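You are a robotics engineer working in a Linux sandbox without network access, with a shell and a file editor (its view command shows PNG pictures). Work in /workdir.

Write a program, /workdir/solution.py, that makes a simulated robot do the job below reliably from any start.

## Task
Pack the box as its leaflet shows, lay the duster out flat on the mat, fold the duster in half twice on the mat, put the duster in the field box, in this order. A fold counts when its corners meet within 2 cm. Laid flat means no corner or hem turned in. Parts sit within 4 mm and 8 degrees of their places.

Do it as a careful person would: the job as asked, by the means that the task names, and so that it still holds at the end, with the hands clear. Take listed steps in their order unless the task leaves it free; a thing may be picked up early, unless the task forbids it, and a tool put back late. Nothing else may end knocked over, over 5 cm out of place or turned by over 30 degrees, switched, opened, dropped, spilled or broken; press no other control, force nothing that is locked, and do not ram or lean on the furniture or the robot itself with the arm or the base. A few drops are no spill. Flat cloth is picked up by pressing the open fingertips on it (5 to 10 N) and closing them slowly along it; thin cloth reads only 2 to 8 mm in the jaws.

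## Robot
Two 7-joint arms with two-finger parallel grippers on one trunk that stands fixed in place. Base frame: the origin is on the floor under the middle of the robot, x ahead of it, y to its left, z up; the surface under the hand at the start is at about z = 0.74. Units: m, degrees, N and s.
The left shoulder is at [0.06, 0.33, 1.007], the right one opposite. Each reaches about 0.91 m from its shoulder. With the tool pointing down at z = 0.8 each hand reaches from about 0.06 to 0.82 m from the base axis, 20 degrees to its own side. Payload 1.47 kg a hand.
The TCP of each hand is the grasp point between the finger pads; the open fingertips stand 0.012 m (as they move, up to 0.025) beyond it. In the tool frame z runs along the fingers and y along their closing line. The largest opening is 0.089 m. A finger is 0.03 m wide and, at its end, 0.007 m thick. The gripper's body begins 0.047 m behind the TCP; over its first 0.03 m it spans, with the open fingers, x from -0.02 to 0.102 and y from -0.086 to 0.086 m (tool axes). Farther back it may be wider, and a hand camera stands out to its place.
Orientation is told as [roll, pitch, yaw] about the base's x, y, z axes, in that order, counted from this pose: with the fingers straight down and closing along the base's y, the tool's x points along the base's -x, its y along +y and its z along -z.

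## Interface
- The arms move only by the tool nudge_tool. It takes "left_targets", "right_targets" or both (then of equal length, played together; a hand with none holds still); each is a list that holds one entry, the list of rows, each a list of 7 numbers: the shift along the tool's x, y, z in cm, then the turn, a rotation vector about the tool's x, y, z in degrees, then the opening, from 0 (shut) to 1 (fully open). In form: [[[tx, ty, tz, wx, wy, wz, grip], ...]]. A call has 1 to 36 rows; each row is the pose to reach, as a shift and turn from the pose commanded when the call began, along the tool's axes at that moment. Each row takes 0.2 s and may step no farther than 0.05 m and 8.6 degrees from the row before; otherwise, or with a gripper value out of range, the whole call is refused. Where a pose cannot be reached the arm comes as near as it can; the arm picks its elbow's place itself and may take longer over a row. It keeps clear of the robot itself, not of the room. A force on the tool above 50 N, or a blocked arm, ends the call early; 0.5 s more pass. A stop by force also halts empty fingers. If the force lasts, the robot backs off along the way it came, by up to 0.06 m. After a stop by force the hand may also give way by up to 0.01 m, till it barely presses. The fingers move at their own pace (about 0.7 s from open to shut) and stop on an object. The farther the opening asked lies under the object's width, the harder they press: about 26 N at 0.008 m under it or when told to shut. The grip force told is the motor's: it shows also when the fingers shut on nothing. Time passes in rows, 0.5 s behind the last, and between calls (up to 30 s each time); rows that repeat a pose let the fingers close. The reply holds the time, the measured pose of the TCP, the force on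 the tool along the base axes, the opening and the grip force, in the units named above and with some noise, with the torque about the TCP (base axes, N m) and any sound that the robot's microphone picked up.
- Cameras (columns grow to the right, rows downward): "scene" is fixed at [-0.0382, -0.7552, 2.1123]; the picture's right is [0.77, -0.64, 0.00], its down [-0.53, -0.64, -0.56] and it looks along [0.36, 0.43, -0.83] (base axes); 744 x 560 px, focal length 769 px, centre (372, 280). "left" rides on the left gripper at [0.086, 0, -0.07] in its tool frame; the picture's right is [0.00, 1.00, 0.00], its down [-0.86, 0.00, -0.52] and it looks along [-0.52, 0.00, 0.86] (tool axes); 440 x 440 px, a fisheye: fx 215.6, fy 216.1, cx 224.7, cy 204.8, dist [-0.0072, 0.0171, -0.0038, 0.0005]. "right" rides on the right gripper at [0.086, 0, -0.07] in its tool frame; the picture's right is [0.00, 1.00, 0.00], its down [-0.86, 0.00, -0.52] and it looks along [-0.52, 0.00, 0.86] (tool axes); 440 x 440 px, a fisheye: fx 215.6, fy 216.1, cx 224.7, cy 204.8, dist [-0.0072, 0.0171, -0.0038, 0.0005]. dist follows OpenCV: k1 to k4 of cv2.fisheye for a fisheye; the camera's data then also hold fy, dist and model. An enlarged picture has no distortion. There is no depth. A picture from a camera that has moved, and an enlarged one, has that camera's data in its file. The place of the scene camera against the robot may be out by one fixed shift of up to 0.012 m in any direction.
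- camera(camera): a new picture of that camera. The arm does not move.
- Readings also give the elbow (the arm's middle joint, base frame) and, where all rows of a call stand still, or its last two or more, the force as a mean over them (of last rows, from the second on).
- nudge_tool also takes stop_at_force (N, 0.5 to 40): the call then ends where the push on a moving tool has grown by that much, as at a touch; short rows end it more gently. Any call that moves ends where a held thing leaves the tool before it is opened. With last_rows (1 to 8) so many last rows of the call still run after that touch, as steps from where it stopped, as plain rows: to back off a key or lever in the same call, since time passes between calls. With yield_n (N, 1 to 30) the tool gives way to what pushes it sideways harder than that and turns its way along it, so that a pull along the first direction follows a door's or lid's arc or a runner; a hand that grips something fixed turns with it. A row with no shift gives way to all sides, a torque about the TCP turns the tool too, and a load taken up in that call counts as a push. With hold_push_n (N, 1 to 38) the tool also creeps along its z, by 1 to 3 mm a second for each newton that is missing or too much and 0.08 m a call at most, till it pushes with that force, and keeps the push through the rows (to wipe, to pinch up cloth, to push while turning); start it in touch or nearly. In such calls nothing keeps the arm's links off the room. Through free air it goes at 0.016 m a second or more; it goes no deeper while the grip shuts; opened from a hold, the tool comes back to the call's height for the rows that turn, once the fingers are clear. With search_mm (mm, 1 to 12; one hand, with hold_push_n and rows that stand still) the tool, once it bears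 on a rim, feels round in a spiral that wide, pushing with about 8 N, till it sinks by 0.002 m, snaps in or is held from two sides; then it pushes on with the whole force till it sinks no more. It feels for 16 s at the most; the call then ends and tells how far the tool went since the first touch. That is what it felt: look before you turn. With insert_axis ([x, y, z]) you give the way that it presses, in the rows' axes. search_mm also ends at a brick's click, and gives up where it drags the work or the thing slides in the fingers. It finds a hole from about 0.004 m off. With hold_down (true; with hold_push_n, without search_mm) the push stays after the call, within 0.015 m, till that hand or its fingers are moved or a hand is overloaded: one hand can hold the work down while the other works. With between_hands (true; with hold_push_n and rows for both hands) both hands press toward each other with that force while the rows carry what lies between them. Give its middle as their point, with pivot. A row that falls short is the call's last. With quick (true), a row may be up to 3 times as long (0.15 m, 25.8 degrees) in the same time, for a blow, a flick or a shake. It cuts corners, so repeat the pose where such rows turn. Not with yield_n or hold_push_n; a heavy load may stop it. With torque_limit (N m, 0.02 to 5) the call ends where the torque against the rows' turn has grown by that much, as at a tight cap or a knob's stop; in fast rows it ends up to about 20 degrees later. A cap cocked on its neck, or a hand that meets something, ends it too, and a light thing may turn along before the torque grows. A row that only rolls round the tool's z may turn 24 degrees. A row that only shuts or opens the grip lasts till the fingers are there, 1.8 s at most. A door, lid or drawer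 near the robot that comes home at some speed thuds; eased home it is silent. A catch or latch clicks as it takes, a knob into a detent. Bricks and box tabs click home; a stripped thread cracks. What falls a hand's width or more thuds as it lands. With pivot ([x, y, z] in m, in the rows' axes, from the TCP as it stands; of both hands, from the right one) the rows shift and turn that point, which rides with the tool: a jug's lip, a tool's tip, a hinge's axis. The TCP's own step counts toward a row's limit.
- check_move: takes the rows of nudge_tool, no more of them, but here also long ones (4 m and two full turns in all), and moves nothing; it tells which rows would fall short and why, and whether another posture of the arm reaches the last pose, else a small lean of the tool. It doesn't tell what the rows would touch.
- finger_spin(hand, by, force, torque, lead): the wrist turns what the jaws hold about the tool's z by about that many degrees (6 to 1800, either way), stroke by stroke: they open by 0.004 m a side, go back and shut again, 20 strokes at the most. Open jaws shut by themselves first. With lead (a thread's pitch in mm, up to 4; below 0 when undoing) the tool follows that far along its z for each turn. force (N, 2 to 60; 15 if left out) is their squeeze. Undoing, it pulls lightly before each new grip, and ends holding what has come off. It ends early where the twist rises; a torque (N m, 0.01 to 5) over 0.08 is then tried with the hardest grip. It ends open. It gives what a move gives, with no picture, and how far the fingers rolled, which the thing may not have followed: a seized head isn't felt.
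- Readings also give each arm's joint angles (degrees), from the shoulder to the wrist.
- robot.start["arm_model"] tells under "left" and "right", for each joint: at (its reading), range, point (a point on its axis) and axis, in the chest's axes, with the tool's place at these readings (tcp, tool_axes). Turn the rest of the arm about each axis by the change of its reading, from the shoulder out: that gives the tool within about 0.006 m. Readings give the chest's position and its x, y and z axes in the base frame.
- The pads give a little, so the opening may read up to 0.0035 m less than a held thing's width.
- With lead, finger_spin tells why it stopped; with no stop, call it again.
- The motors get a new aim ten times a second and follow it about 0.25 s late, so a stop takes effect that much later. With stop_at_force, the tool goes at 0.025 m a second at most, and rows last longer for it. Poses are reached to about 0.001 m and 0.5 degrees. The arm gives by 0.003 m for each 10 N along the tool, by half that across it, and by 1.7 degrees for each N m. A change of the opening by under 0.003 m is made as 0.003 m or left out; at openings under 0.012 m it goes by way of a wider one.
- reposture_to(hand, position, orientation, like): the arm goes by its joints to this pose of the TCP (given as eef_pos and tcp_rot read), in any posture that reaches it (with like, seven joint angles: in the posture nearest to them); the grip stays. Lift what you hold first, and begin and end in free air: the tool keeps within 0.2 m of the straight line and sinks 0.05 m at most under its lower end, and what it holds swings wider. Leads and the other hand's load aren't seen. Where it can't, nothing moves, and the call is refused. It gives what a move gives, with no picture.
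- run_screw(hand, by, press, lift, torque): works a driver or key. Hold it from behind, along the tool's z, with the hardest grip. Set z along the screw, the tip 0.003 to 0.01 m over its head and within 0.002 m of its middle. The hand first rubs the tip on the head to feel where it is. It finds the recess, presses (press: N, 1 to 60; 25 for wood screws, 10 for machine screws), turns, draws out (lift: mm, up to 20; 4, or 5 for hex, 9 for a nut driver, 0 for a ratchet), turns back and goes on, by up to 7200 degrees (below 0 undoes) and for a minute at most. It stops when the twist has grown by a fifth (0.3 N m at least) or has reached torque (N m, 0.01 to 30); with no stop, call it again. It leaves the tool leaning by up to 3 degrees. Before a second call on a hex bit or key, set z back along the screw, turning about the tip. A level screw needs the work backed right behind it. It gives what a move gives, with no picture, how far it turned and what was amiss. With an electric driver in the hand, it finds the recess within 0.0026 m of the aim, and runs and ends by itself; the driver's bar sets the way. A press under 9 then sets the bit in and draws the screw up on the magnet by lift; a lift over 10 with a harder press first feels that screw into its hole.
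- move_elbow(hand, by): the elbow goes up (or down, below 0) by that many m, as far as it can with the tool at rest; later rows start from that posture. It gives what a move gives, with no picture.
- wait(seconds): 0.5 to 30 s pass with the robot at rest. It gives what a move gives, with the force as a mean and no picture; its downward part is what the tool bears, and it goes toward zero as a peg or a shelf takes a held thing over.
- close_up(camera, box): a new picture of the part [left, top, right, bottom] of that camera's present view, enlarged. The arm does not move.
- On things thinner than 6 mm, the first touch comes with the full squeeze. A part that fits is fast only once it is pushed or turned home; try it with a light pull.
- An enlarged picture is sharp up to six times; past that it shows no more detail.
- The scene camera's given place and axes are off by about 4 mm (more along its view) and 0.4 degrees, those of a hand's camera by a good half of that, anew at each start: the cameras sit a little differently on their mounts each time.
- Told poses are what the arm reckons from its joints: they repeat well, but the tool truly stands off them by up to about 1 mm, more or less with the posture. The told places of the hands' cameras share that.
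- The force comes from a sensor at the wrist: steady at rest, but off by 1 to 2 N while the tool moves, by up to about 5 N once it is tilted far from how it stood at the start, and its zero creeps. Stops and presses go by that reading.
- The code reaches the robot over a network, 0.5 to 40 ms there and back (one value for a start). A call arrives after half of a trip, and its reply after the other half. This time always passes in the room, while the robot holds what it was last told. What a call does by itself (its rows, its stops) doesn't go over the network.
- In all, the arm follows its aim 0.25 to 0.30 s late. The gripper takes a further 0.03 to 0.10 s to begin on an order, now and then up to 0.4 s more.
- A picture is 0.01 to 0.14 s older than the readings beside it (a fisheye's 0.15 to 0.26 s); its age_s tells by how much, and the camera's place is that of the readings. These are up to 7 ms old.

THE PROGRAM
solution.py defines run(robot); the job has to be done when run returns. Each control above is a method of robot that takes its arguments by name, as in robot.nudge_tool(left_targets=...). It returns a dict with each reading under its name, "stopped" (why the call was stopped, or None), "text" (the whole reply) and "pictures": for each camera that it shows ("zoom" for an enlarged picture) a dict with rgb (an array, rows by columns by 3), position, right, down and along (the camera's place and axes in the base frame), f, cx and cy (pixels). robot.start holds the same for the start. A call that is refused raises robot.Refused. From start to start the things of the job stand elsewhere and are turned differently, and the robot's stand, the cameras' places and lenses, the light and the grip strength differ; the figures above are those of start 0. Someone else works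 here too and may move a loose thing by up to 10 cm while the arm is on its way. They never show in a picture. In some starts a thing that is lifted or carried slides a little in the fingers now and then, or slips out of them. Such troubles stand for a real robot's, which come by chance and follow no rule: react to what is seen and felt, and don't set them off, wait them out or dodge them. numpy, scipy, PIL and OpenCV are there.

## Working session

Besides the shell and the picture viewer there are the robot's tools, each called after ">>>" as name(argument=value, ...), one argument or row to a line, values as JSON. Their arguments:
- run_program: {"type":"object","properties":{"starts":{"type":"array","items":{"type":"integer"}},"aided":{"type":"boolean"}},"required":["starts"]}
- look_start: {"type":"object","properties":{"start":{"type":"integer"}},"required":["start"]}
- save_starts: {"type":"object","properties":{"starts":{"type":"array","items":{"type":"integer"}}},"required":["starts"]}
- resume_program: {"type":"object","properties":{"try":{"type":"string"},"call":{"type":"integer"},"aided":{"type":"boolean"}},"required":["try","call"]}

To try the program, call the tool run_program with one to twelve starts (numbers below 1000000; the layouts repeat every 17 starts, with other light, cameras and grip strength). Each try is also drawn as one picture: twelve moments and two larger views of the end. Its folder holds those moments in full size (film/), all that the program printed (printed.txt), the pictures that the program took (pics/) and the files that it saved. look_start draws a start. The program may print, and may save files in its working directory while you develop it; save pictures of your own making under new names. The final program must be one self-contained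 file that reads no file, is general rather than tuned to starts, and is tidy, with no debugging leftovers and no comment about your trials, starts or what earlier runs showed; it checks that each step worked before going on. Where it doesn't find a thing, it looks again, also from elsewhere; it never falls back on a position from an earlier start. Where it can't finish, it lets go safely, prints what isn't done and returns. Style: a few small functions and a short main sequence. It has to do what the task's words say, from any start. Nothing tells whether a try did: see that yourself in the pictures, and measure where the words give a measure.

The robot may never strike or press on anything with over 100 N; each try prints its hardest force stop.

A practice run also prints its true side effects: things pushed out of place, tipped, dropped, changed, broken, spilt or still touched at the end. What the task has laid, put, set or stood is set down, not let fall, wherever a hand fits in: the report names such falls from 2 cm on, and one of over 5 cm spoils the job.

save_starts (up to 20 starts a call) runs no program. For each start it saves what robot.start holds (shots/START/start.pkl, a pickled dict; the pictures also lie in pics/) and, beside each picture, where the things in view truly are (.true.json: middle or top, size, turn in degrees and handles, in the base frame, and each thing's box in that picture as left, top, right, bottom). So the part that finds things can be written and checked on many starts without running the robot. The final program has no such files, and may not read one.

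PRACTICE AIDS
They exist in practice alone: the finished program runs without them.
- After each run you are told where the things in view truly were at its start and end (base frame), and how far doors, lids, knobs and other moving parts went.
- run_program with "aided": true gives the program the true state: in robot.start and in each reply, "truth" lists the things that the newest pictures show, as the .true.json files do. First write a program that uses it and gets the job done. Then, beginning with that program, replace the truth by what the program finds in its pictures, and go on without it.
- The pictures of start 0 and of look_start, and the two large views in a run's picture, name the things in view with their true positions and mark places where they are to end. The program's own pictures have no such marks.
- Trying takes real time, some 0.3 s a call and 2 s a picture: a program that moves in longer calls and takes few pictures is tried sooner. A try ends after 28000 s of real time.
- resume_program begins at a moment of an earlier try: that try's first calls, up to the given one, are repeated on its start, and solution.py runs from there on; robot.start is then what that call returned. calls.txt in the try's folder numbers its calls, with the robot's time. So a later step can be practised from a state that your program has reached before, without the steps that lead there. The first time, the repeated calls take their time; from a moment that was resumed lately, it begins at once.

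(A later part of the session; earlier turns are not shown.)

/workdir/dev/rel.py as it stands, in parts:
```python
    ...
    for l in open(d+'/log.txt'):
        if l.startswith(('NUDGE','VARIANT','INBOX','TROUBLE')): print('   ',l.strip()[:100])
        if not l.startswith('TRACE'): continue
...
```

>>> run_program(
  starts=[118,119,120,121,122,123,124,125,126,127,128,129],
  aided=true,
)

```text
start 118: the program ran to its end; ended at 633 s after 417 calls; force stops 0; side effects: none; picture: runs/095_start118/film.png
truly, at the start (base frame, m): flight pack middle [0.552, -0.423, 0.795], turned -77.0 degrees; flight pack middle [0.62, -0.469, 0.795], turned 43.0 degrees; glue bottle middle [0.632, -0.526, 0.791], turned 77.0 degrees; propeller tube middle [0.649, -0.312, 0.807], turned 134.0 degrees; cell checker middle [0.557, -0.355, 0.778], turned -84.0 degrees; duster middle [0.622, 0.074, 0.762], its own corners [[0.565, 0.154, 0.741], [0.529, 0.101, 0.741], [0.732, -0.02, 0.745], [0.603, 0.13, 0.754]], 18% lying open; mat top [0.482, 0.024, 0.74], turned -90.0 degrees; field box top [0.343, -0.421, 0.746], turned -90.0 degrees; charging chart middle [0.243, -0.764, 0.873], turned 0.0 degrees; field box middle [0.375, -0.421, 0.763], turned -90.0 degrees; folded teal t-shirt middle [0.378, 0.461, 0.771], turned -89.0 degrees
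truly, at the end (base frame, m): flight pack middle [0.476, -0.323, 0.801], turned -90.0 degrees; flight pack middle [0.477, -0.367, 0.801], turned 91.0 degrees; glue bottle middle [0.476, -0.415, 0.797], turned -1.0 degrees; propeller tube middle [0.476, -0.469, 0.813], turned 137.0 degrees; cell checker middle [0.478, -0.52, 0.784], turned -90.0 degrees; duster middle [0.349, -0.409, 0.75], its own corners [[0.405, -0.299, 0.755], [0.413, -0.315, 0.755], [0.416, -0.3, 0.749], [0.409, -0.302, 0.756]], 26% lying open; mat top [0.482, 0.024, 0.74], turned -90.0 degrees; field box top [0.343, -0.421, 0.746], turned -90.0 degrees; field box middle [0.375, -0.421, 0.763], turned -90.0 degrees; folded teal t-shirt middle [0.378, 0.461, 0.771], turned -89.0 degrees; folded teal t-shirt middle [0.376, 0.453, 0.75], turned -91.0 degrees; charging chart middle [0.243, -0.764, 0.873], turned 0.0 degrees

start 119: the program ran to its end; ended at 513 s after 339 calls; force stops 0; side effects: none; picture: runs/095_start119/film.png
truly, at the start (base frame, m): flight pack middle [0.559, -0.413, 0.795], turned 65.0 degrees; flight pack middle [0.641, -0.461, 0.795], turned 174.0 degrees; glue bottle middle [0.597, -0.539, 0.791], turned -156.0 degrees; propeller tube middle [0.635, -0.395, 0.807], turned -169.0 degrees; cell checker middle [0.542, -0.545, 0.778], turned 3.0 degrees; duster middle [0.694, 0.086, 0.761], its own corners [[0.65, 0.173, 0.741], [0.605, 0.092, 0.754], [0.756, -0.012, 0.8], [0.741, 0.162, 0.745]], 17% lying open; mat top [0.482, 0.024, 0.74], turned -90.0 degrees; field box top [0.343, -0.421, 0.746], turned -90.0 degrees; field box middle [0.375, -0.421, 0.763], turned -90.0 degrees
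truly, at the end (base frame, m): flight pack middle [0.477, -0.323, 0.801], turned 90.0 degrees; flight pack middle [0.477, -0.368, 0.801], turned -90.0 degrees; glue bottle middle [0.477, -0.416, 0.797], turned -106.0 degrees; propeller tube middle [0.476, -0.47, 0.813], turned -166.0 degrees; cell checker middle [0.477, -0.521, 0.784], turned -90.0 degrees; duster middle [0.466, 0.049, 0.759], its own corners [[0.482, -0.023, 0.741], [0.537, 0.049, 0.745], [0.483, 0.122, 0.743], [0.459, -0.027, 0.75]], 18% lying open; mat top [0.482, 0.024, 0.74], turned -90.0 degrees; field box top [0.343, -0.421, 0.746], turned -90.0 degrees; folded teal t-shirt middle [0.378, 0.461, 0.771], turned -89.0 degrees; folded teal t-shirt middle [0.376, 0.453, 0.75], turned -91.0 degrees; laundry tub middle [0.872, 0.104, 0.782], turned -90.0 degrees; teal t-shirt middle [0.881, 0.114, 0.779], its own corners (two of the hem, then the upper outer ends) [[0.8, 0.119, 0.746], [0.876, 0.137, 0.745], [0.897, 0.015, 0.745], [0.82, 0.187, 0.747]], the middle of its top edge [0.973, 0.061, 0.746], 17% lying open; carton of wheels middle [0.937, 0.31, 1.236], turned -88.0 degrees
Stopped, as the pinch does not hold all layers. Not done: putting it in the box.

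start 120: the program ran to its end; ended at 450 s after 291 calls; force stops 0; side effects: none; picture: runs/095_start120/film.png
truly, at the start (base frame, m): flight pack middle [0.572, -0.334, 0.795], turned -120.0 degrees; flight pack middle [0.675, -0.358, 0.795], turned 35.0 degrees; glue bottle middle [0.562, -0.431, 0.791], turned 102.0 degrees; propeller tube middle [0.646, -0.458, 0.807], turned 151.0 degrees; cell checker middle [0.62, -0.533, 0.778], turned 120.0 degrees; duster middle [0.592, 0.066, 0.761], its own corners [[0.542, 0.159, 0.741], [0.497, 0.099, 0.747], [0.696, -0.058, 0.741], [0.589, 0.12, 0.749]], 20% lying open; mat top [0.482, 0.024, 0.74], turned -90.0 degrees; field box top [0.344, -0.421, 0.746], turned -90.0 degrees; charging chart middle [0.243, -0.764, 0.873], turned 0.0 degrees; field box middle [0.375, -0.421, 0.763], turned -90.0 degrees
truly, at the end (base frame, m): flight pack middle [0.476, -0.322, 0.801], turned -90.0 degrees; flight pack middle [0.477, -0.367, 0.801], turned 90.0 degrees; glue bottle middle [0.476, -0.415, 0.797], turned 170.0 degrees; propeller tube middle [0.475, -0.469, 0.813], turned 147.0 degrees; cell checker middle [0.477, -0.52, 0.784], turned -90.0 degrees; duster middle [0.46, 0.024, 0.758], its own corners [[0.466, 0.096, 0.741], [0.467, 0.101, 0.743], [0.471, 0.113, 0.745], [0.488, 0.095, 0.742]], 16% lying open; mat top [0.482, 0.024, 0.74], turned -90.0 degrees; field box top [0.343, -0.421, 0.746], turned -90.0 degrees; field box middle [0.375, -0.421, 0.763], turned -90.0 degrees; field box leaflet middle [0.831, -0.359, 0.873], turned -97.0 degrees

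start 121: the program ran to its end; ended at 519 s after 334 calls; force stops 0; side effects: none; picture: runs/095_start121/film.png
truly, at the start (base frame, m): flight pack middle [0.556, -0.217, 0.795], turned -31.0 degrees; flight pack middle [0.603, -0.375, 0.795], turned -69.0 degrees; glue bottle middle [0.565, -0.317, 0.791], turned 136.0 degrees; propeller tube middle [0.665, -0.21, 0.807], turned 82.0 degrees; cell checker middle [0.558, -0.449, 0.778], turned 124.0 degrees; duster middle [0.619, 0.193, 0.762], its own corners [[0.566, 0.287, 0.741], [0.531, 0.225, 0.753], [0.707, 0.058, 0.744], [0.609, 0.256, 0.763]], 20% lying open; mat top [0.482, 0.124, 0.74], turned -90.0 degrees; field box top [0.343, -0.321, 0.746], turned -90.0 degrees; charging chart middle [0.243, -0.664, 0.873], turned 0.0 degrees; field box middle [0.375, -0.321, 0.763], turned -90.0 degrees
truly, at the end (base frame, m): flight pack middle [0.477, -0.267, 0.801], turned -91.0 degrees; flight pack middle [0.477, -0.223, 0.801], turned -90.0 degrees; glue bottle middle [0.476, -0.316, 0.797], turned 127.0 degrees; propeller tube middle [0.476, -0.37, 0.813], turned 82.0 degrees; cell checker middle [0.477, -0.421, 0.784], turned -90.0 degrees; duster middle [0.342, -0.299, 0.751], its own corners [[0.406, -0.2, 0.747], [0.406, -0.2, 0.751], [0.407, -0.2, 0.763], [0.413, -0.216, 0.775]], 26% lying open; mat top [0.482, 0.124, 0.74], turned -90.0 degrees; field box top [0.343, -0.321, 0.746], turned -90.0 degrees; field box middle [0.375, -0.321, 0.763], turned -90.0 degrees; folded teal t-shirt middle [0.378, 0.561, 0.771], turned -89.0 degrees; folded teal t-shirt middle [0.376, 0.553, 0.75], turned -91.0 degrees; charging chart middle [0.243, -0.664, 0.873], turned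 0.0 degrees

start 122: the program ran to its end; ended at 616 s after 414 calls; force stops 0; side effects: none; picture: runs/095_start122/film.png
truly, at the start (base frame, m): flight pack middle [0.554, -0.442, 0.795], turned -119.0 degrees; flight pack middle [0.632, -0.552, 0.795], turned -25.0 degrees; glue bottle middle [0.626, -0.492, 0.791], turned 41.0 degrees; propeller tube middle [0.604, -0.365, 0.807], turned 176.0 degrees; cell checker middle [0.622, -0.287, 0.778], turned -72.0 degrees; duster middle [0.666, 0.005, 0.762], its own corners [[0.605, 0.087, 0.741], [0.569, 0.022, 0.747], [0.776, -0.113, 0.746], [0.716, 0.078, 0.741]], 19% lying open; mat top [0.482, 0.024, 0.74], turned -90.0 degrees; field box top [0.343, -0.421, 0.746], turned -90.0 degrees; field box middle [0.375, -0.421, 0.763], turned -90.0 degrees; folded teal t-shirt middle [0.378, 0.461, 0.771], turned -89.0 degrees; teal t-shirt middle [0.881, 0.114, 0.779], its own corners (two of the hem, then the upper outer ends) [[0.8, 0.119, 0.746], [0.876, 0.137, 0.745], [0.897, 0.015, 0.745], [0.82, 0.187, 0.747]], the middle of its top edge [0.973, 0.061, 0.746], 17% lying open
truly, at the end (base frame, m): flight pack middle [0.477, -0.324, 0.801], turned -90.0 degrees; flight pack middle [0.477, -0.366, 0.801], turned -90.0 degrees; glue bottle middle [0.477, -0.416, 0.797], turned 40.0 degrees; propeller tube middle [0.477, -0.47, 0.813], turned 175.0 degrees; cell checker middle [0.478, -0.52, 0.784], turned -90.0 degrees; duster middle [0.348, -0.415, 0.75], its own corners [[0.422, -0.31, 0.756], [0.419, -0.317, 0.759], [0.434, -0.327, 0.748], [0.419, -0.314, 0.747]], 27% lying open; mat top [0.482, 0.024, 0.74], turned -90.0 degrees; field box top [0.344, -0.421,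 0.746], turned -90.0 degrees; field box middle [0.375, -0.421, 0.763], turned -90.0 degrees; folded teal t-shirt middle [0.378, 0.461, 0.771], turned -89.0 degrees; folded teal t-shirt middle [0.376, 0.453, 0.75], turned -91.0 degrees; charging chart middle [0.243, -0.764, 0.873], turned 0.0 degrees; carton of wheels middle [0.937, 0.31, 1.236], turned -88.0 degrees

start 123: the program ran to its end; ended at 600 s after 363 calls; force stops 0; side effects: none; picture: runs/095_start123/film.png
truly, at the start (base frame, m): flight pack middle [0.573, -0.399, 0.795], turned -76.0 degrees; flight pack middle [0.629, -0.392, 0.795], turned -90.0 degrees; glue bottle middle [0.649, -0.498, 0.791], turned 60.0 degrees; propeller tube middle [0.657, -0.306, 0.807], turned -171.0 degrees; cell checker middle [0.582, -0.488, 0.778], turned 131.0 degrees; duster middle [0.688, 0.021, 0.763], its own corners [[0.624, 0.107, 0.741], [0.597, 0.017, 0.748], [0.799, -0.068, 0.741], [0.64, 0.078, 0.784]], 18% lying open; mat top [0.482, 0.024, 0.74], turned -90.0 degrees; field box top [0.344, -0.421, 0.746], turned -90.0 degrees; charging chart middle [0.243, -0.764, 0.873], turned 0.0 degrees; field box middle [0.375, -0.421, 0.763], turned -90.0 degrees
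truly, at the end (base frame, m): flight pack middle [0.478, -0.324, 0.801], turned -90.0 degrees; flight pack middle [0.479, -0.368, 0.801], turned 90.0 degrees; glue bottle middle [0.478, -0.416, 0.797], turned 29.0 degrees; propeller tube middle [0.477, -0.47, 0.813], turned -168.0 degrees; cell checker middle [0.479, -0.52, 0.784], turned -90.0 degrees; duster middle [0.353, -0.422, 0.75], its own corners [[0.438, -0.331, 0.747], [0.438, -0.328, 0.747], [0.422, -0.32, 0.758], [0.422, -0.332, 0.76]], 26% lying open; mat top [0.482, 0.024, 0.74], turned -90.0 degrees; field box top [0.345, -0.421, 0.746], turned -90.0 degrees; field box middle [0.376, -0.421, 0.763], turned -90.0 degrees; folded teal t-shirt middle [0.378, 0.461, 0.771], turned -89.0 degrees; folded teal t-shirt middle [0.376, 0.453, 0.75], turned -91.0 degrees; charging chart middle [0.243, -0.764, 0.873], turned 0.0 degrees

start 124: the program ran to its end; ended at 474 s after 319 calls; force stops 0; side effects: none; picture: runs/095_start124/film.png
truly, at the start (base frame, m): flight pack middle [0.581, -0.298, 0.795], turned -87.0 degrees; flight pack middle [0.652, -0.301, 0.795], turned -133.0 degrees; glue bottle middle [0.556, -0.403, 0.791], turned -24.0 degrees; propeller tube middle [0.652, -0.373, 0.807], turned -107.0 degrees; cell checker middle [0.589, -0.534, 0.778], turned 133.0 degrees; duster middle [0.691, 0.079, 0.762], its own corners [[0.655, 0.162, 0.741], [0.601, 0.102, 0.741], [0.737, -0.06, 0.741], [0.664, 0.11, 0.79]], 17% lying open; mat top [0.482, 0.024, 0.74], turned -90.0 degrees; field box top [0.344, -0.421, 0.746], turned -90.0 degrees; field box middle [0.375, -0.421, 0.763], turned -90.0 degrees; field box leaflet middle [0.847, -0.354, 0.873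], turned -98.0 degrees
truly, at the end (base frame, m): flight pack middle [0.477, -0.367, 0.801], turned -90.0 degrees; flight pack middle [0.477, -0.322, 0.801], turned -90.0 degrees; glue bottle middle [0.477, -0.415, 0.797], turned -7.0 degrees; propeller tube middle [0.476, -0.47, 0.813], turned -111.0 degrees; cell checker middle [0.478, -0.52, 0.784], turned -90.0 degrees; duster middle [0.348, -0.419, 0.749], its own corners [[0.428, -0.327, 0.752], [0.421, -0.318, 0.749], [0.424, -0.316, 0.753], [0.417, -0.318, 0.756]], 26% lying open; mat top [0.482, 0.024, 0.74], turned -90.0 degrees; field box top [0.344, -0.421, 0.746], turned -90.0 degrees; field box middle [0.375, -0.421, 0.763], turned -90.0 degrees; folded teal t-shirt middle [0.378, 0.461, 0.771], turned -89.0 degrees; folded teal t-shirt middle [0.376, 0.453, 0.75], turned -91.0 degrees; charging chart middle [0.243, -0.764, 0.873], turned 0.0 degrees

start 125: the program ran to its end; ended at 554 s after 347 calls; force stops 0; side effects: none; picture: runs/095_start125/film.png
truly, at the start (base frame, m): flight pack middle [0.563, -0.31, 0.795], turned 49.0 degrees; flight pack middle [0.556, -0.393, 0.795], turned 65.0 degrees; glue bottle middle [0.686, -0.542, 0.791], turned -160.0 degrees; propeller tube middle [0.649, -0.461, 0.807], turned 117.0 degrees; cell checker middle [0.677, -0.316, 0.778], turned -128.0 degrees; duster middle [0.652, 0.01, 0.763], its own corners [[0.598, 0.089, 0.741], [0.559, 0.022, 0.747], [0.758, -0.084, 0.763], [0.623, 0.066, 0.781]], 18% lying open; mat top [0.482, 0.024, 0.74], turned -90.0 degrees; field box top [0.343, -0.421, 0.746], turned -90.0 degrees; charging chart middle [0.243, -0.764, 0.873], turned 0.0 degrees; field box middle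 [0.375, -0.421, 0.763], turned -90.0 degrees
truly, at the end (base frame, m): flight pack middle [0.477, -0.366, 0.801], turned 90.0 degrees; flight pack middle [0.477, -0.324, 0.801], turned 90.0 degrees; glue bottle middle [0.477, -0.415, 0.797], turned -161.0 degrees; propeller tube middle [0.476, -0.47, 0.813], turned 119.0 degrees; cell checker middle [0.477, -0.521, 0.784], turned -90.0 degrees; duster middle [0.346, -0.42, 0.75], its own corners [[0.419, -0.326, 0.747], [0.413, -0.317, 0.751], [0.42, -0.315, 0.757], [0.42, -0.323, 0.755]], 26% lying open; mat top [0.482, 0.024, 0.74], turned -90.0 degrees; field box top [0.344, -0.421, 0.746], turned -90.0 degrees; field box middle [0.375, -0.421, 0.763], turned -90.0 degrees; folded teal t-shirt middle [0.378, 0.461, 0.771], turned -89.0 degrees; folded teal t-shirt middle [0.376, 0.453, 0.75], turned -91.0 degrees; charging chart middle [0.243, -0.764, 0.873], turned 0.0 degrees; carton of wheels middle [0.937, 0.31, 1.236], turned -88.0 degrees

start 126: the program ran to its end; ended at 473 s after 309 calls; force stops 0; side effects: none; picture: runs/095_start126/film.png
truly, at the start (base frame, m): flight pack middle [0.472, -0.585, 0.795], turned -90.0 degrees; flight pack middle [0.597, -0.318, 0.795], turned 163.0 degrees; glue bottle middle [0.671, -0.346, 0.791], turned 14.0 degrees; propeller tube middle [0.554, -0.459, 0.807], turned 107.0 degrees; cell checker middle [0.664, -0.404, 0.778], turned 81.0 degrees; duster middle [0.58, 0.056, 0.76], its own corners [[0.527, 0.15, 0.741], [0.481, 0.082, 0.748], [0.683, -0.082, 0.741], [0.572, 0.126, 0.747]], 20% lying open; mat top [0.482, 0.024, 0.74], turned -90.0 degrees; field box top [0.343, -0.421, 0.746], turned -90.0 degrees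; charging chart middle [0.243, -0.764, 0.873], turned 0.0 degrees; field box middle [0.375, -0.421, 0.763], turned -90.0 degrees
truly, at the end (base frame, m): flight pack middle [0.477, -0.368, 0.801], turned 90.0 degrees; flight pack middle [0.477, -0.323, 0.801], turned 90.0 degrees; glue bottle middle [0.476, -0.416, 0.797], turned 53.0 degrees; propeller tube middle [0.476, -0.471, 0.813], turned 105.0 degrees; cell checker middle [0.478, -0.521, 0.784], turned -90.0 degrees; duster middle [0.451, 0.026, 0.761], its own corners [[0.491, 0.087, 0.741], [0.487, 0.101, 0.741], [0.492, 0.103, 0.741], [0.521, 0.086, 0.741]], 16% lying open; mat top [0.482, 0.024, 0.74], turned -90.0 degrees; field box top [0.344, -0.421, 0.746], turned -90.0 degrees; field box middle [0.375, -0.421, 0.763], turned -90.0 degrees

start 127: the program ran to its end; ended at 493 s after 316 calls; force stops 0; side effects: none; picture: runs/095_start127/film.png
truly, at the start (base frame, m): flight pack middle [0.686, -0.327, 0.795], turned -131.0 degrees; flight pack middle [0.547, -0.287, 0.795], turned 8.0 degrees; glue bottle middle [0.567, -0.233, 0.791], turned 123.0 degrees; propeller tube middle [0.64, -0.191, 0.807], turned -92.0 degrees; cell checker middle [0.679, -0.441, 0.778], turned 87.0 degrees; duster middle [0.673, 0.103, 0.763], its own corners [[0.62, 0.199, 0.741], [0.57, 0.119, 0.751], [0.777, 0.001, 0.741], [0.668, 0.119, 0.791]], 17% lying open; mat top [0.482, 0.124, 0.74], turned -90.0 degrees; field box top [0.343, -0.321, 0.746], turned -90.0 degrees; charging chart middle [0.243, -0.664, 0.873], turned 0.0 degrees; field box middle [0.375, -0.321, 0.763], turned -90.0 degrees
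truly, at the end (base frame, m): flight pack middle [0.477, -0.223, 0.801], turned -90.0 degrees; flight pack middle [0.476, -0.268, 0.801], turned -90.0 degrees; glue bottle middle [0.476, -0.315, 0.797], turned 132.0 degrees; propeller tube middle [0.477, -0.37, 0.813], turned -91.0 degrees; cell checker middle [0.476, -0.42, 0.784], turned -90.0 degrees; duster middle [0.349, -0.295, 0.751], its own corners [[0.407, -0.205, 0.747], [0.404, -0.201, 0.747], [0.407, -0.2, 0.75], [0.42, -0.219, 0.777]], 26% lying open; mat top [0.482, 0.124, 0.74], turned -90.0 degrees; field box top [0.343, -0.321, 0.746], turned -90.0 degrees; field box middle [0.375, -0.321, 0.763], turned -90.0 degrees; folded teal t-shirt middle [0.378, 0.561, 0.771], turned -89.0 degrees; folded teal t-shirt middle [0.376, 0.553, 0.75], turned -91.0 degrees; charging chart middle [0.243, -0.664, 0.873], turned 0.0 degrees

start 128: the program ran to its end; ended at 461 s after 282 calls; force stops 0; side effects: none; picture: runs/095_start128/film.png
truly, at the start (base frame, m): flight pack middle [0.635, -0.551, 0.795], turned 59.0 degrees; flight pack middle [0.505, -0.59, 0.795], turned -6.0 degrees; glue bottle middle [0.565, -0.504, 0.791], turned -115.0 degrees; propeller tube middle [0.555, -0.348, 0.807], turned 18.0 degrees; cell checker middle [0.602, -0.406, 0.778], turned 90.0 degrees; duster middle [0.575, 0.004, 0.76], its own corners [[0.535, 0.104, 0.741], [0.478, 0.043, 0.741], [0.647, -0.127, 0.741], [0.701, 0.019, 0.741]], 22% lying open; mat top [0.482, 0.024, 0.74], turned -90.0 degrees; field box top [0.344, -0.421, 0.746], turned -90.0 degrees; field box middle [0.375, -0.421, 0.763], turned -90.0 degrees; field box leaflet middle [0.848, -0.335, 0.873],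 turned -97.0 degrees
truly, at the end (base frame, m): flight pack middle [0.476, -0.321, 0.801], turned -89.0 degrees; flight pack middle [0.477, -0.366, 0.801], turned 91.0 degrees; glue bottle middle [0.476, -0.415, 0.797], turned -115.0 degrees; propeller tube middle [0.476, -0.469, 0.813], turned 22.0 degrees; cell checker middle [0.477, -0.519, 0.784], turned -90.0 degrees; duster middle [0.348, -0.427, 0.75], its own corners [[0.439, -0.34, 0.747], [0.431, -0.328, 0.75], [0.422, -0.323, 0.748], [0.418, -0.336, 0.766]], 27% lying open; mat top [0.482, 0.024, 0.74], turned -90.0 degrees; field box top [0.343, -0.42, 0.746], turned -90.0 degrees; field box middle [0.375, -0.42, 0.763], turned -90.0 degrees; folded teal t-shirt middle [0.378, 0.461, 0.771], turned -89.0 degrees; folded teal t-shirt middle [0.376, 0.453, 0.75], turned -91.0 degrees; charging chart middle [0.243, -0.764, 0.873], turned 0.0 degrees

start 129: the program ran to its end; ended at 490 s after 300 calls; force stops 0; side effects: none; picture: runs/095_start129/film.png
truly, at the start (base frame, m): flight pack middle [0.562, -0.365, 0.795], turned 36.0 degrees; flight pack middle [0.653, -0.39, 0.795], turned -30.0 degrees; glue bottle middle [0.546, -0.492, 0.791], turned 172.0 degrees; propeller tube middle [0.584, -0.287, 0.807], turned -164.0 degrees; cell checker middle [0.676, -0.285, 0.778], turned 1.0 degrees; duster middle [0.607, 0.083, 0.761], its own corners [[0.535, 0.173, 0.741], [0.513, 0.097, 0.752], [0.699, -0.016, 0.741], [0.605, 0.16, 0.762]], 20% lying open; mat top [0.482, 0.074, 0.74], turned -90.0 degrees; field box top [0.343, -0.371, 0.746], turned -90.0 degrees; charging chart middle [0.243, -0.714, 0.873], turned 0.0 degrees; field box middle [0.375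, -0.371, 0.763], turned -90.0 degrees; folded teal t-shirt middle [0.378, 0.511, 0.771], turned -89.0 degrees
truly, at the end (base frame, m): flight pack middle [0.479, -0.275, 0.801], turned 90.0 degrees; flight pack middle [0.477, -0.318, 0.801], turned -90.0 degrees; glue bottle middle [0.478, -0.367, 0.797], turned 101.0 degrees; propeller tube middle [0.479, -0.421, 0.813], turned -165.0 degrees; cell checker middle [0.479, -0.471, 0.784], turned -90.0 degrees; duster middle [0.451, 0.027, 0.757], its own corners [[0.508, -0.015, 0.741], [0.506, -0.003, 0.741], [0.531, 0.009, 0.748], [0.537, 0.023, 0.751]], 15% lying open; mat top [0.482, 0.074, 0.74], turned -90.0 degrees; field box top [0.345, -0.371, 0.746], turned -90.0 degrees; field box middle [0.376, -0.372, 0.763], turned -90.0 degrees; folded teal t-shirt middle [0.378, 0.511, 0.771], turned -89.0 degrees; folded teal t-shirt middle [0.376, 0.503, 0.75], turned -91.0 degrees; carton of wheels middle [0.937, 0.36, 1.236], turned -88.0 degrees
Stopped, as the duster does not lie flat. Not done: laying the duster flat, folding it twice, putting it in the box.
```

```bash
cd /workdir; sed -i "s/('NUDGE','VARIANT','INBOX','TROUBLE')/('PACKED','SMOOTH','SETTLE','SETBACK','LAXED','FETCHED','INBOX setback','TROUBLE','widths 0',\"widths {'right\")/" dev/rel.py; python3 dev/rel.py 095 | grep -v "lifted\|down " | cut -c1-125
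```

```text
095_start118
    TROUBLE the hand was stopped on its way [('glue b', [0.588, -0.533, 0.762], 82)]
    TROUBLE the hand was stopped on its way [('cell c', [0.61, -0.363, 0.764], 90)]
    PACKED 340.0
    widths {'right': 0.0024}
    widths {'right': 0.0027}
    SETBACK [0.004 0.   ] spare [7.7 2.4] end 4.8
    strip  BO-BI [-6, -3, 0] TO-TI [-5, -2, 1] [2, 3, 0, 1]
    hang2        BO [-4, -11, 29]    TI [3, -4, 29]      TO [1, -7, 45]      BIz 29 xy 12 3d 17
    fold         BO [-3, -11, 2]     TI [1, -2, 11]      TO [-11, -7, 10]    BIz  8 xy 13 3d 13
    SETBACK [0.    0.009] spare [5.5 5.2] end 6.2
    SMOOTH [18.193  3.356]
    fold         BO [-3, -11, 2]     TI [2, -4, 11]      TO [-10, -8, 9]     BIz  8 xy 13 3d 13
    SETBACK [0.    0.008] spare [6.7 6.2] end 3.4
    fold         BO [-3, -11, 2]     TI [2, -4, 11]      TO [-10, -8, 9]     BIz  8 xy 13 3d 13
    SETBACK [0.    0.007] spare [6.8 6.2] end 3.5
    widths {'right': 0.0031}
    widths 0.0031
    carried      BO [-13, -5, 41]    TI [0, 2, 43]       TO [-1, 1, 64]      BIz 47 xy 15 3d 27
    stowed       BO [2, -7, 9]       TI [4, 4, 15]       TO [-16, -4, 12]    BIz 16 xy 22 3d 22
    INBOX setback [ 0. 12.] spare [21.2 11.8] stray 14
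    SETTLE [-1.566 21.443]
    stowed       BO [2, -7, 9]       TI [3, 4, 15]       TO [-13, -4, 15]    BIz 16 xy 18 3d 18
    INBOX setback [ 0. 11.] spare [18.2 11.6] stray 5
    SETTLED True
095_start119
    TROUBLE the hand was stopped on its way [('glue b', [0.596, -0.536, 0.793], 1)]
    PACKED 178.9
    widths {'right': 0.0072}
    widths {'right': 0.0021}
    SETBACK [0. 0.] spare [3.5 1.3] end 6.0
    strip  BO-BI [8, 4, 20] TO-TI [0, -4, 1] [3, 2, 1, 0]
    hang2        BO [-20, -36, 45]   TI [9, -7, 14]      TO [19, -42, 31]    BIz 10 xy 46 3d 54
    fold         BO [-48, -30, 1]    TI [-1, -18, 8]     TO [-18, -48, 1]    BIz  2 xy 57 3d 57
    SETBACK [0.    0.012] spare [-1.8 -1. ] end 16.6
    LAXED the edges of the fold do not meet
    SMOOTH [21.012  4.556]
    fold         BO [-50, -34, 1]    TI [-3, -20, 7]     TO [-18, -51, 1]    BIz  2 xy 60 3d 60
    SETBACK [0.   0.01] spare [ 0.8 -0.2] end 15.4
    LAXED the edges of the fold do not meet
    SMOOTH [18.609  5.826]
    fold         BO [-49, -34, 1]    TI [-1, -21, 6]     TO [-18, -52, 1]    BIz  2 xy 60 3d 60
    SETBACK [0.    0.009] spare [3.  0.4] end 14.9
    LAXED the edges of the fold do not meet
    LAXED the corners of the fold do not meet
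    fold         BO [-48, -34, 1]    TI [-1, -21, 6]     TO [-18, -52, 1]    BIz  2 xy 59 3d 59
    SETBACK [0.    0.009] spare [2.7 0.2] end 14.9
    LAXED the edges of the fold do not meet
    LAXED the corners of the fold do not meet
    widths {'right': 0.0021}
    fold         BO [-50, -33, 1]    TI [-3, -21, 7]     TO [-21, -51, 1]    BIz  2 xy 60 3d 60
    SETBACK [0.    0.013] spare [1.3 0.7] end 15.1
    LAXED the edges of the fold do not meet
    LAXED the corners of the fold do not meet
    widths {'right': 0.0025}
    widths 0.0021
    carried      BO [-57, -117, 74]  TI [-16, -63, 6]    TO [-9, -132, 52]   BIz  2 xy 132 3d 149
    TROUBLE the pinch does not hold all layers
095_start120
    PACKED 114.8
    widths {'right': 0.0016}
    widths {'right': 0.0029}
    widths {'right': 0.0036}
    widths {'right': 0.002}
    SETBACK [0. 0.] spare [6.8 3.3] end 6.4
    strip  BO-BI [-2, 1, 12] TO-TI [-6, -2, 10] [0, 1, 2, 3]
    hang2        BO [-35, 11, 35]    TI [0, 2, 29]       TO [14, -1, 41]     BIz 31 xy 50 3d 51
    fold         BO [-15, -7, 1]     TI [1, -6, 2]       TO [-10, -6, 14]    BIz  1 xy 17 3d 17
    SETBACK [0. 0.] spare [5.1 5.3] end 5.8
    fold         BO [-14, -6, 1]     TI [1, -5, 2]       TO [-10, -5, 14]    BIz  1 xy 15 3d 17
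    SETBACK [0. 0.] spare [5.1 5.1] end 6.0
    widths {'right': 0.0068}
    widths 0.004
    carried      BO [-32, 5, 56]     TI [0, -2, 49]      TO [13, -4, 58]     BIz 47 xy 46 3d 46
    stowed       BO [-14, -10, 7]    TI [-1, -2, 9]      TO [-9, 0, 24]      BIz  8 xy 17 3d 20
    INBOX setback [0. 0.] spare [11.7  7.7] stray 9
    SETTLED True
    FETCHED
    fetched      BO [-5, 1, 1]       TI [12, -4, 5]      TO [-6, -21, 2]     BIz  3 xy 25 3d 25
095_start121
    PACKED 151.3
    widths {'right': 0.0056}
    widths {'right': 0.002}
    widths {'right': 0.0024}
    SETBACK [0. 0.] spare [2.8 2. ] end 6.0
    strip  BO-BI [-5, 0, 5] TO-TI [-11, 2, 7] [0, 1, 2, 3]
    hang2        BO [-20, 1, 33]     TI [2, 2, 25]       TO [39, 22, 38]     BIz 28 xy 63 3d 63
    fold         BO [-6, -1, 1]      TI [5, -1, 9]       TO [-6, 19, 18]     BIz  4 xy 23 3d 26
    SETBACK [0.019 0.   ] spare [5.2 4.6] end 3.9
    SMOOTH [  4.999 -28.058]
    fold         BO [-6, -2, 1]      TI [6, -9, 7]       TO [-6, -8, 16]     BIz  4 xy 14 3d 16
    SETBACK [0. 0.] spare [6.1 0.5] end 11.6
    fold         BO [-6, -2, 1]      TI [6, -9, 7]       TO [-6, -8, 16]     BIz  4 xy 14 3d 16
    SETBACK [0. 0.] spare [6.1 0.6] end 11.8
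    widths {'right': 0.01}
    fold         BO [-5, -2, 1]      TI [4, -10, 7]      TO [-10, -8, 17]    BIz  4 xy 14 3d 18
    SETBACK [0.    0.008] spare [5.6 0.8] end 11.8
    widths {'right': 0.0068}
    widths 0.0028
    carried      BO [-25, 12, 40]    TI [2, -4, 40]      TO [14, -9, 72]     BIz 40 xy 44 3d 55
    stowed       BO [-2, 0, 7]       TI [2, -2, 16]      TO [-27, -9, 23]    BIz 12 xy 30 3d 31
    INBOX setback [ 0. 17.] spare [16.1 11.3] stray 8
    SETTLE [-1.695 26.446]
    stowed       BO [0, 0, 7]        TI [0, -1, 23]      TO [-16, -7, 35]    BIz 11 xy 17 3d 33
    INBOX setback [0. 4.] spare [19.2  8.5] stray 11
    SETTLED True
095_start122
    TROUBLE the hand was stopped on its way [('cell c', [0.571, -0.307, 0.757], 76)]
    TROUBLE the hand was stopped on its way [('cell c', [0.404, -0.2, 0.78], 0)]
    PACKED 352.6
    widths {'right': 0.0048}
    widths {'right': 0.0023}
    widths {'right': 0.0032}
    SETBACK [0. 0.] spare [3.2 2.9] end 5.7
    strip  BO-BI [-8, -4, 1] TO-TI [-7, -3, 4] [2, 3, 0, 1]
    hang2        BO [-14, -2, 29]    TI [6, -9, 29]      TO [24, -2, 37]     BIz 28 xy 38 3d 39
    fold         BO [-6, -6, 2]      TI [1, -7, 11]      TO [-4, -5, 13]     BIz  1 xy 8 3d 14
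    SETBACK [0. 0.] spare [5.  2.4] end 8.4
    fold         BO [-6, -7, 2]      TI [1, -8, 11]      TO [-4, -6, 13]     BIz  1 xy 9 3d 14
    SETBACK [0. 0.] spare [5.3 2.7] end 8.2
    widths {'right': 0.0032}
    widths 0.0023
    carried      BO [-5, -3, 46]     TI [8, -8, 41]      TO [19, -3, 48]     BIz 42 xy 24 3d 24
    stowed       BO [-13, -15, 8]    TI [4, -3, 16]      TO [-3, 0, 19]      BIz  7 xy 21 3d 22
    INBOX setback [5. 0.] spare [16.5  9.8] stray 8
    SETTLED True
095_start123
    PACKED 195.3
    widths {'right': 0.0005}
    widths {'right': 0.0031}
    widths {'right': 0.0029}
    widths {'right': 0.0024}
    SETBACK [0. 0.] spare [8.8 2.7] end 6.1
    strip  BO-BI [-4, 1, 3] TO-TI [-4, -2, 5] [0, 1, 2, 3]
    hang2        BO [-14, 8, 24]     TI [7, 6, 25]       TO [19, 25, 33]     BIz 24 xy 37 3d 38
    fold         BO [-4, 0, 1]       TI [4, 3, 13]       TO [-3, 23, 13]     BIz  1 xy 23 3d 26
    SETBACK [0.021 0.   ] spare [4.4 2.4] end 10.1
    SMOOTH [  6.977 -29.691]
    fold         BO [-5, 0, 1]       TI [3, 7, 12]       TO [-6, 4, 14]      BIz  1 xy 11 3d 15
    SETBACK [0. 0.] spare [6.3 5.8] end 2.7
    fold         BO [-5, 0, 1]       TI [3, 7, 12]       TO [-6, 3, 14]      BIz  1 xy 11 3d 15
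    SETBACK [0. 0.] spare [6.3 5.8] end 2.6
    widths {'right': 0.0041}
    widths 0.0041
    carried      BO [-18, 0, 53]     TI [13, 15, 51]     TO [15, 21, 65]     BIz 52 xy 39 3d 41
    stowed       BO [-2, -1, 7]      TI [8, 17, 18]      TO [-6, 21, 20]     BIz  7 xy 22 3d 26
    INBOX setback [11.  4.] spare [19.9 14. ] stray 6
    SETTLE [20.336  4.763]
    stowed       BO [-3, 0, 7]       TI [8, 16, 18]      TO [-4, 16, 20]     BIz  7 xy 19 3d 22
    INBOX setback [6. 4.] spare [18.4 13.6] stray 6
    SETTLED True
095_start124
    TROUBLE the hand was stopped on its way [('flight', [0.584, -0.298, 0.795], 0), ('flight', [0.477, -
    TROUBLE the hand was stopped on its way [('cell c', [0.37, -0.124, 0.778], 0)]
    PACKED 197.0
    widths {'right': 0.0027}
    widths {'right': 0.0023}
    SETBACK [0. 0.] spare [8.7 3.5] end 4.5
    strip  BO-BI [-1, -5, 1] TO-TI [-5, 2, 2] [0, 1, 2, 3]
    hang2        BO [-8, 0, 25]      TI [6, -7, 27]      TO [13, 9, 26]      BIz 27 xy 23 3d 23
    fold         BO [-5, 2, 1]       TI [0, -13, 6]      TO [1, 5, 6]        BIz  2 xy 18 3d 18
    SETBACK [0.013 0.   ] spare [5.6 0.9] end 13.2
    SMOOTH [  3.696 -22.194]
    fold         BO [-5, 3, 1]       TI [0, -12, 5]      TO [-2, -9, 10]     BIz  2 xy 16 3d 16
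    SETBACK [0. 0.] spare [6.5 0.1] end 14.7
    LAXED the corners of the fold do not meet
    fold         BO [-4, 4, 1]       TI [1, -12, 5]      TO [-1, -9, 10]     BIz  2 xy 17 3d 17
    SETBACK [0. 0.] spare [6.5 0.1] end 14.8
    LAXED the corners of the fold do not meet
    widths {'right': 0.0048}
    widths 0.0044
    carried      BO [-5, -7, 52]     TI [15, -3, 47]     TO [27, 6, 52]      BIz 48 xy 35 3d 35
    stowed       BO [-9, -7, 12]     TI [2, -3, 13]      TO [0, 4, 16]       BIz  9 xy 14 3d 15
    INBOX setback [0. 0.] spare [15.8 13.4] stray 3
    SETTLED True
095_start125
    PACKED 112.5
    widths {'right': 0.0026}
    widths {'right': 0.0017}
    SETBACK [0.004 0.   ] spare [8.8 3.3] end 4.6
    strip  BO-BI [1, -2, 13] TO-TI [-6, 1, 1] [0, 1, 2, 3]
    hang2        BO [-12, 3, 31]     TI [28, -6, 27]     TO [23, 13, 27]     BIz 28 xy 41 3d 41
    fold         BO [-11, -5, 1]     TI [-1, -11, 8]     TO [1, 8, 6]        BIz  4 xy 19 3d 19
    SETBACK [0.014 0.   ] spare [5.  3.7] end 7.1
    SMOOTH [  4.28  -23.107]
    fold         BO [-11, -5, 1]     TI [0, -16, 5]      TO [-5, -16, 5]     BIz  2 xy 17 3d 17
    SETBACK [0. 0.] spare [ 5.2 -0.7] end 15.8
    LAXED the edges of the fold do not meet
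    LAXED the corners of the fold do not meet
    fold         BO [-10, -5, 1]     TI [0, -16, 5]      TO [-5, -16, 5]     BIz  2 xy 17 3d 17
    SETBACK [0. 0.] spare [ 5.4 -0.3] end 15.3
    LAXED the edges of the fold do not meet
    LAXED the corners of the fold do not meet
    widths {'right': 0.0063}
    widths 0.0063
    carried      BO [-9, -4, 52]     TI [14, -13, 46]    TO [9, -12, 54]     BIz 45 xy 25 3d 25
    stowed       BO [-9, -6, 7]      TI [2, -7, 17]      TO [-6, -7, 15]     BIz 11 xy 11 3d 15
    INBOX setback [0. 0.] spare [16.1 14.3] stray 9
    SETTLED True
095_start126
    PACKED 121.8
    widths {'right': 0.004}
    widths {'right': 0.0084}
    widths {'right': 0.0028}
    SETBACK [0.004 0.   ] spare [5.1 0.8] end 5.6
    strip  BO-BI [-3, -1, 0] TO-TI [-10, 1, 10] [0, 1, 2, 3]
    hang2        BO [-11, -4, 30]    TI [2, -10, 28]     TO [17, 10, 32]     BIz 28 xy 31 3d 31
    fold         BO [-11, -6, 1]     TI [-1, -10, 7]     TO [-2, 13, 17]     BIz  1 xy 23 3d 26
    SETBACK [0.018 0.   ] spare [5.7 3.7] end 6.2
    SMOOTH [  6.838 -26.636]
    fold         BO [-10, -6, 1]     TI [1, -8, 7]       TO [-7, -1, 19]     BIz  1 xy 12 3d 19
    SETBACK [0. 0.] spare [5.8 5. ] end 4.1
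    fold         BO [-10, -6, 1]     TI [1, -8, 7]       TO [-7, -1, 19]     BIz  1 xy 12 3d 19
    SETBACK [0. 0.] spare [5.4 4.7] end 4.3
    widths {'right': 0.0052}
    widths 0.0044
    carried      BO [-10, -11, 57]   TI [2, -7, 49]      TO [18, -1, 60]     BIz 50 xy 30 3d 30
    stowed       BO [-9, -6, 7]      TI [2, 0, 15]       TO [-6, 8, 26]      BIz  8 xy 14 3d 24
    INBOX setback [0. 0.] spare [13.5 13.2] stray 3
    SETTLED True
    FETCHED
    fetched      BO [-14, -4, 1]     TI [2, -5, 1]       TO [-15, -34, 1]    BIz  1 xy 37 3d 37
095_start127
    PACKED 151.2
    widths {'right': 0.0029}
    widths {'right': 0.0032}
    widths {'right': 0.0029}
    SETBACK [0.004 0.   ] spare [5.5 2.7] end 4.7
    strip  BO-BI [-4, 0, 8] TO-TI [-13, 2, 14] [0, 1, 2, 3]
    hang2        BO [-41, 3, 35]     TI [2, -7, 26]      TO [18, 4, 44]      BIz 26 xy 59 3d 60
    fold         BO [-10, -7, 1]     TI [5, -12, 2]      TO [-8, -3, 19]     BIz  1 xy 16 3d 23
    SETBACK [0.006 0.004] spare [5.8 1.9] end 8.6
    fold         BO [-10, -6, 1]     TI [4, -12, 2]      TO [-8, -3, 19]     BIz  1 xy 15 3d 23
    SETBACK [0.006 0.004] spare [6.  2.1] end 8.5
    widths {'right': 0.0067}
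    widths 0.0064
    carried      BO [-29, 6, 58]     TI [0, -4, 47]      TO [14, -19, 88]    BIz 48 xy 50 3d 58
    stowed       BO [-7, -4, 7]      TI [4, -3, 9]       TO [-31, -15, 25]   BIz  7 xy 37 3d 40
    INBOX setback [ 0. 15.] spare [10.9 10.1] stray 9
    SETTLE [-0.323 24.498]
    stowed       BO [-6, -5, 7]      TI [0, -4, 9]       TO [-28, -18, 27]   BIz  7 xy 33 3d 39
    INBOX setback [ 0. 14.] spare [12.4  9.9] stray 11
    SETTLE [-1.459 23.455]
    stowed       BO [-4, -3, 7]      TI [1, -3, 10]      TO [-18, -16, 37]   BIz  7 xy 24 3d 38
    INBOX setback [0. 4.] spare [17.   8.3] stray 13
    SETTLED True
095_start128
    PACKED 160.4
    widths {'right': 0.0048}
    widths {'right': 0.0028}
    SETBACK [0. 0.] spare [7.5 1.1] end 7.8
    strip  BO-BI [-3, 1, 12] TO-TI [-5, 1, 13] [0, 1, 2, 3]
    hang2        BO [-30, 0, 35]     TI [0, -5, 29]      TO [18, -3, 43]     BIz 26 xy 48 3d 49
    fold         BO [-10, -8, 1]     TI [-2, -11, 1]     TO [-14, -10, 18]   BIz  1 xy 17 3d 24
    SETBACK [0.    0.009] spare [3.3 4.7] end 8.1
    SMOOTH [18.285  2.81 ]
    fold         BO [-9, -7, 1]      TI [0, -11, 1]      TO [-11, -10, 16]   BIz  1 xy 15 3d 21
    SETBACK [0. 0.] spare [5.  4.7] end 6.6
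    fold         BO [-10, -7, 1]     TI [-1, -11, 1]     TO [-12, -11, 16]   BIz  1 xy 16 3d 22
    SETBACK [0. 0.] spare [4.7 4.6] end 6.8
    widths {'right': 0.0055}
    widths 0.0044
    carried      BO [-28, -10, 55]   TI [3, 3, 45]       TO [20, 20, 61]     BIz 45 xy 57 3d 57
    stowed       BO [-11, -10, 7]    TI [3, 9, 8]        TO [-8, 18, 25]     BIz 11 xy 28 3d 33
    INBOX setback [17.  0.] spare [12.8 10. ] stray 9
    SETTLE [26.448  1.659]
    stowed       BO [-12, -8, 7]     TI [5, 9, 8]        TO [-8, 13, 26]     BIz 10 xy 24 3d 29
    INBOX setback [7. 0.] spare [12.   9.3] stray 7
    SETTLED True
095_start129
    TROUBLE the part does not find its slot [('flight', [0.479, -0.275, 0.801], 0), ('flight', [0.48, -0
    PACKED 190.1
    widths {'right': 0.0041}
    widths {'right': 0.01}
    widths {'right': 0.0037}
    SETBACK [0.004 0.   ] spare [3.7 3.1] end 3.8
    strip  BO-BI [-5, -4, 8] TO-TI [-5, -5, 5] [0, 1, 2, 3]
    TROUBLE the duster slipped
    TROUBLE the duster does not lie flat
```

```bash
cd /workdir; for s in 118 122 123 128; do grep -o "^  \[[0-9]*s sim [0-9.]*" runs/095_start$s/log.txt | awk '{gsub(/[\[s]/,"",$1); t=int($3/60); if(t!=p){printf "%d:%d ", $3,$1; p=t}} END{print $3":"$1}'; done; for s in 118 119 120 121 122 123 124 125 126 127 128 129; do echo -n "$s: "; grep -h "^REPORT\|^PACKED\|^STAGE stowed" runs/095_start$s/log.txt | awk '/^PACKED/{printf "P%d ",$2} /^REPORT/{printf "%s@%s ",substr($2,1,4),$3} /^STAGE/{printf "S%s ",$3}'; echo; done; grep -v "^  \[\|^  picture\|^SURVEY\|NOTE" runs/095_start129/log.txt | grep -B12 -A14 "does not find" | cut -c1-170
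```

```text
60:99 126:201 181:277 240:373 301:461 363:616 420:825 481:1027 543:1221 601:1410 632.5:1552
60:97 121:199 180:291 245:387 302:466 363:576 420:824 482:1048 540:1211 602:1454 616.1:1514
74:121 120:198 184:291 240:538 302:773 361:974 420:1145 480:1334 541:1599 599.5:1763
61:97 120:192 182:337 241:562 300:723 365:901 420:1117 461.2:1284
118: P340 None@343 unfu@445 redr@472 iron@486 S623 S632 
119: P178 None@181 unfu@262 redr@291 iron@312 redr@344 
120: P114 None@117 unfu@251 redr@284 iron@304 S420 
121: P151 None@153 unfu@298 redr@333 iron@356 S509 S519 
122: P352 None@355 unfu@474 iron@497 S616 
123: P195 None@197 unfu@333 redr@368 iron@391 redr@420 iron@444 S589 S600 
124: P197 None@199 unfu@283 redr@313 iron@336 S474 
125: P112 None@115 unfu@215 redr@247 iron@260 redr@286 iron@307 redr@336 iron@358 redr@387 iron@408 S554 
126: P121 None@124 unfu@253 redr@286 iron@311 S449 
127: P151 None@154 unfu@303 redr@335 iron@357 S474 S484 S493 
128: P160 None@162 unfu@245 redr@279 iron@303 S452 S461 
129: P190 None@192 unfu@327 redr@359 iron@380 redr@408 iron@420 fold@486 
DOWN -0.1 [ 0.2  0.2 -0.7] [0.07, 0.02, -0.01]
SEATED flight pack 0.92 ('true-est', [0.8, -1.2, -0.5], 'yaw', 0.1, 'tilt', 0)
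GRIP flight pack True [  0.653  -0.388   0.841 149.73    0.      0.      0.293] gap 0.045
HOVER 0.94 [ 652.8 -389.1] 150.3 True ('true-est', [0.2, -0.9, -0.5], 'yaw', -0.3, 'tilt', 0)
GRIP flight pack True [  0.653  -0.389   0.841 150.308   0.      0.      0.293] gap 0.0461
TAKE [-0.522  0.006 -0.968] [0.2 0.  0. ]
CARRY 0.917
SLOT [ 0.346 -0.953] -0.08 0.7
HELD 0.96 [-0.062 -0.648 -0.301] [0.    0.099 0.21 ] ('true-est', [0.8, -0.6, 0.1], 'yaw', -0.8, 'tilt', 0)
short {'right': (array([ 0.478, -0.317,  0.881, 89.8  , -0.101, -0.2  ,  0.293]), array([ 0.477, -0.318,  0.843, 89.706, -0.   , -0.099,  0.293]))}
DOWN 33.8 [ 0.3  0.2 -0.6] [0.0, -0.01, 0.01]
SEARCH [ 2.379  1.36  32.099] [-1.5  2.2  5.5] [0.12, 0.24, -0.02]
TROUBLE the part does not find its slot [('flight', [0.479, -0.275, 0.801], 0), ('flight', [0.48, -0.319, 0.835], 5)]
CARRY 0.989
short {'right': (array([  0.359,  -0.052,   0.841, 119.6  ,   0.   ,   0.   ,   0.293]), array([  0.359,  -0.053,   0.837, 119.79 ,   0.05 ,  -0.086,   0.293]))}
DOWN -0.3 [ 0.1 -0.1 -0.3] [0.01, 0.03, 0.01]
BOX [ 376.097 -370.604] -0.29 0.74 [ 0.797 -0.487  3.681  0.161 -0.039 -0.041]
SEATED flight pack 0.25 ('true-est', [1.0, 42.0, -0.5], 'yaw', 0.3, 'tilt', 0)
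EXAMINE flight pack [ 0.367 -0.09   0.778] 0.93 [ 0.362 -0.058  0.795] tilt 0 ('true-est', [0.1, -1.2, 0.5], 'yaw', -0.1, 'tilt', 0)
GRIP flight pack True [  0.362  -0.058   0.841 120.088  -0.      0.      0.293] gap 0.1031
TAKE [0.24  0.21  0.032] [-0.1 -0.1  0.1]
CARRY 0.988
SLOT [-0.333 -0.713] -0.32 0.72
HELD 0.95 [ 0.589 -0.411 -0.427] [ 0.     0.028 -0.354] ('true-est', [-0.2, -0.6, 0.5], 'yaw', 0.5, 'tilt', 0)
short {'right': (array([ 0.478, -0.316,  0.847, 90.4  ,  0.1  ,  0.001,  0.293]), array([ 0.478, -0.317,  0.844, 90.036, -0.   , -0.028,  0.293]))}
DOWN -0.6 [ 0.2 -0.2 -0.2] [0.07, -0.06, 0.0]
SEATED flight pack 0.94 ('true-est', [-0.6, -0.3, -0.5], 'yaw', 0.3, 'tilt', 0)
```

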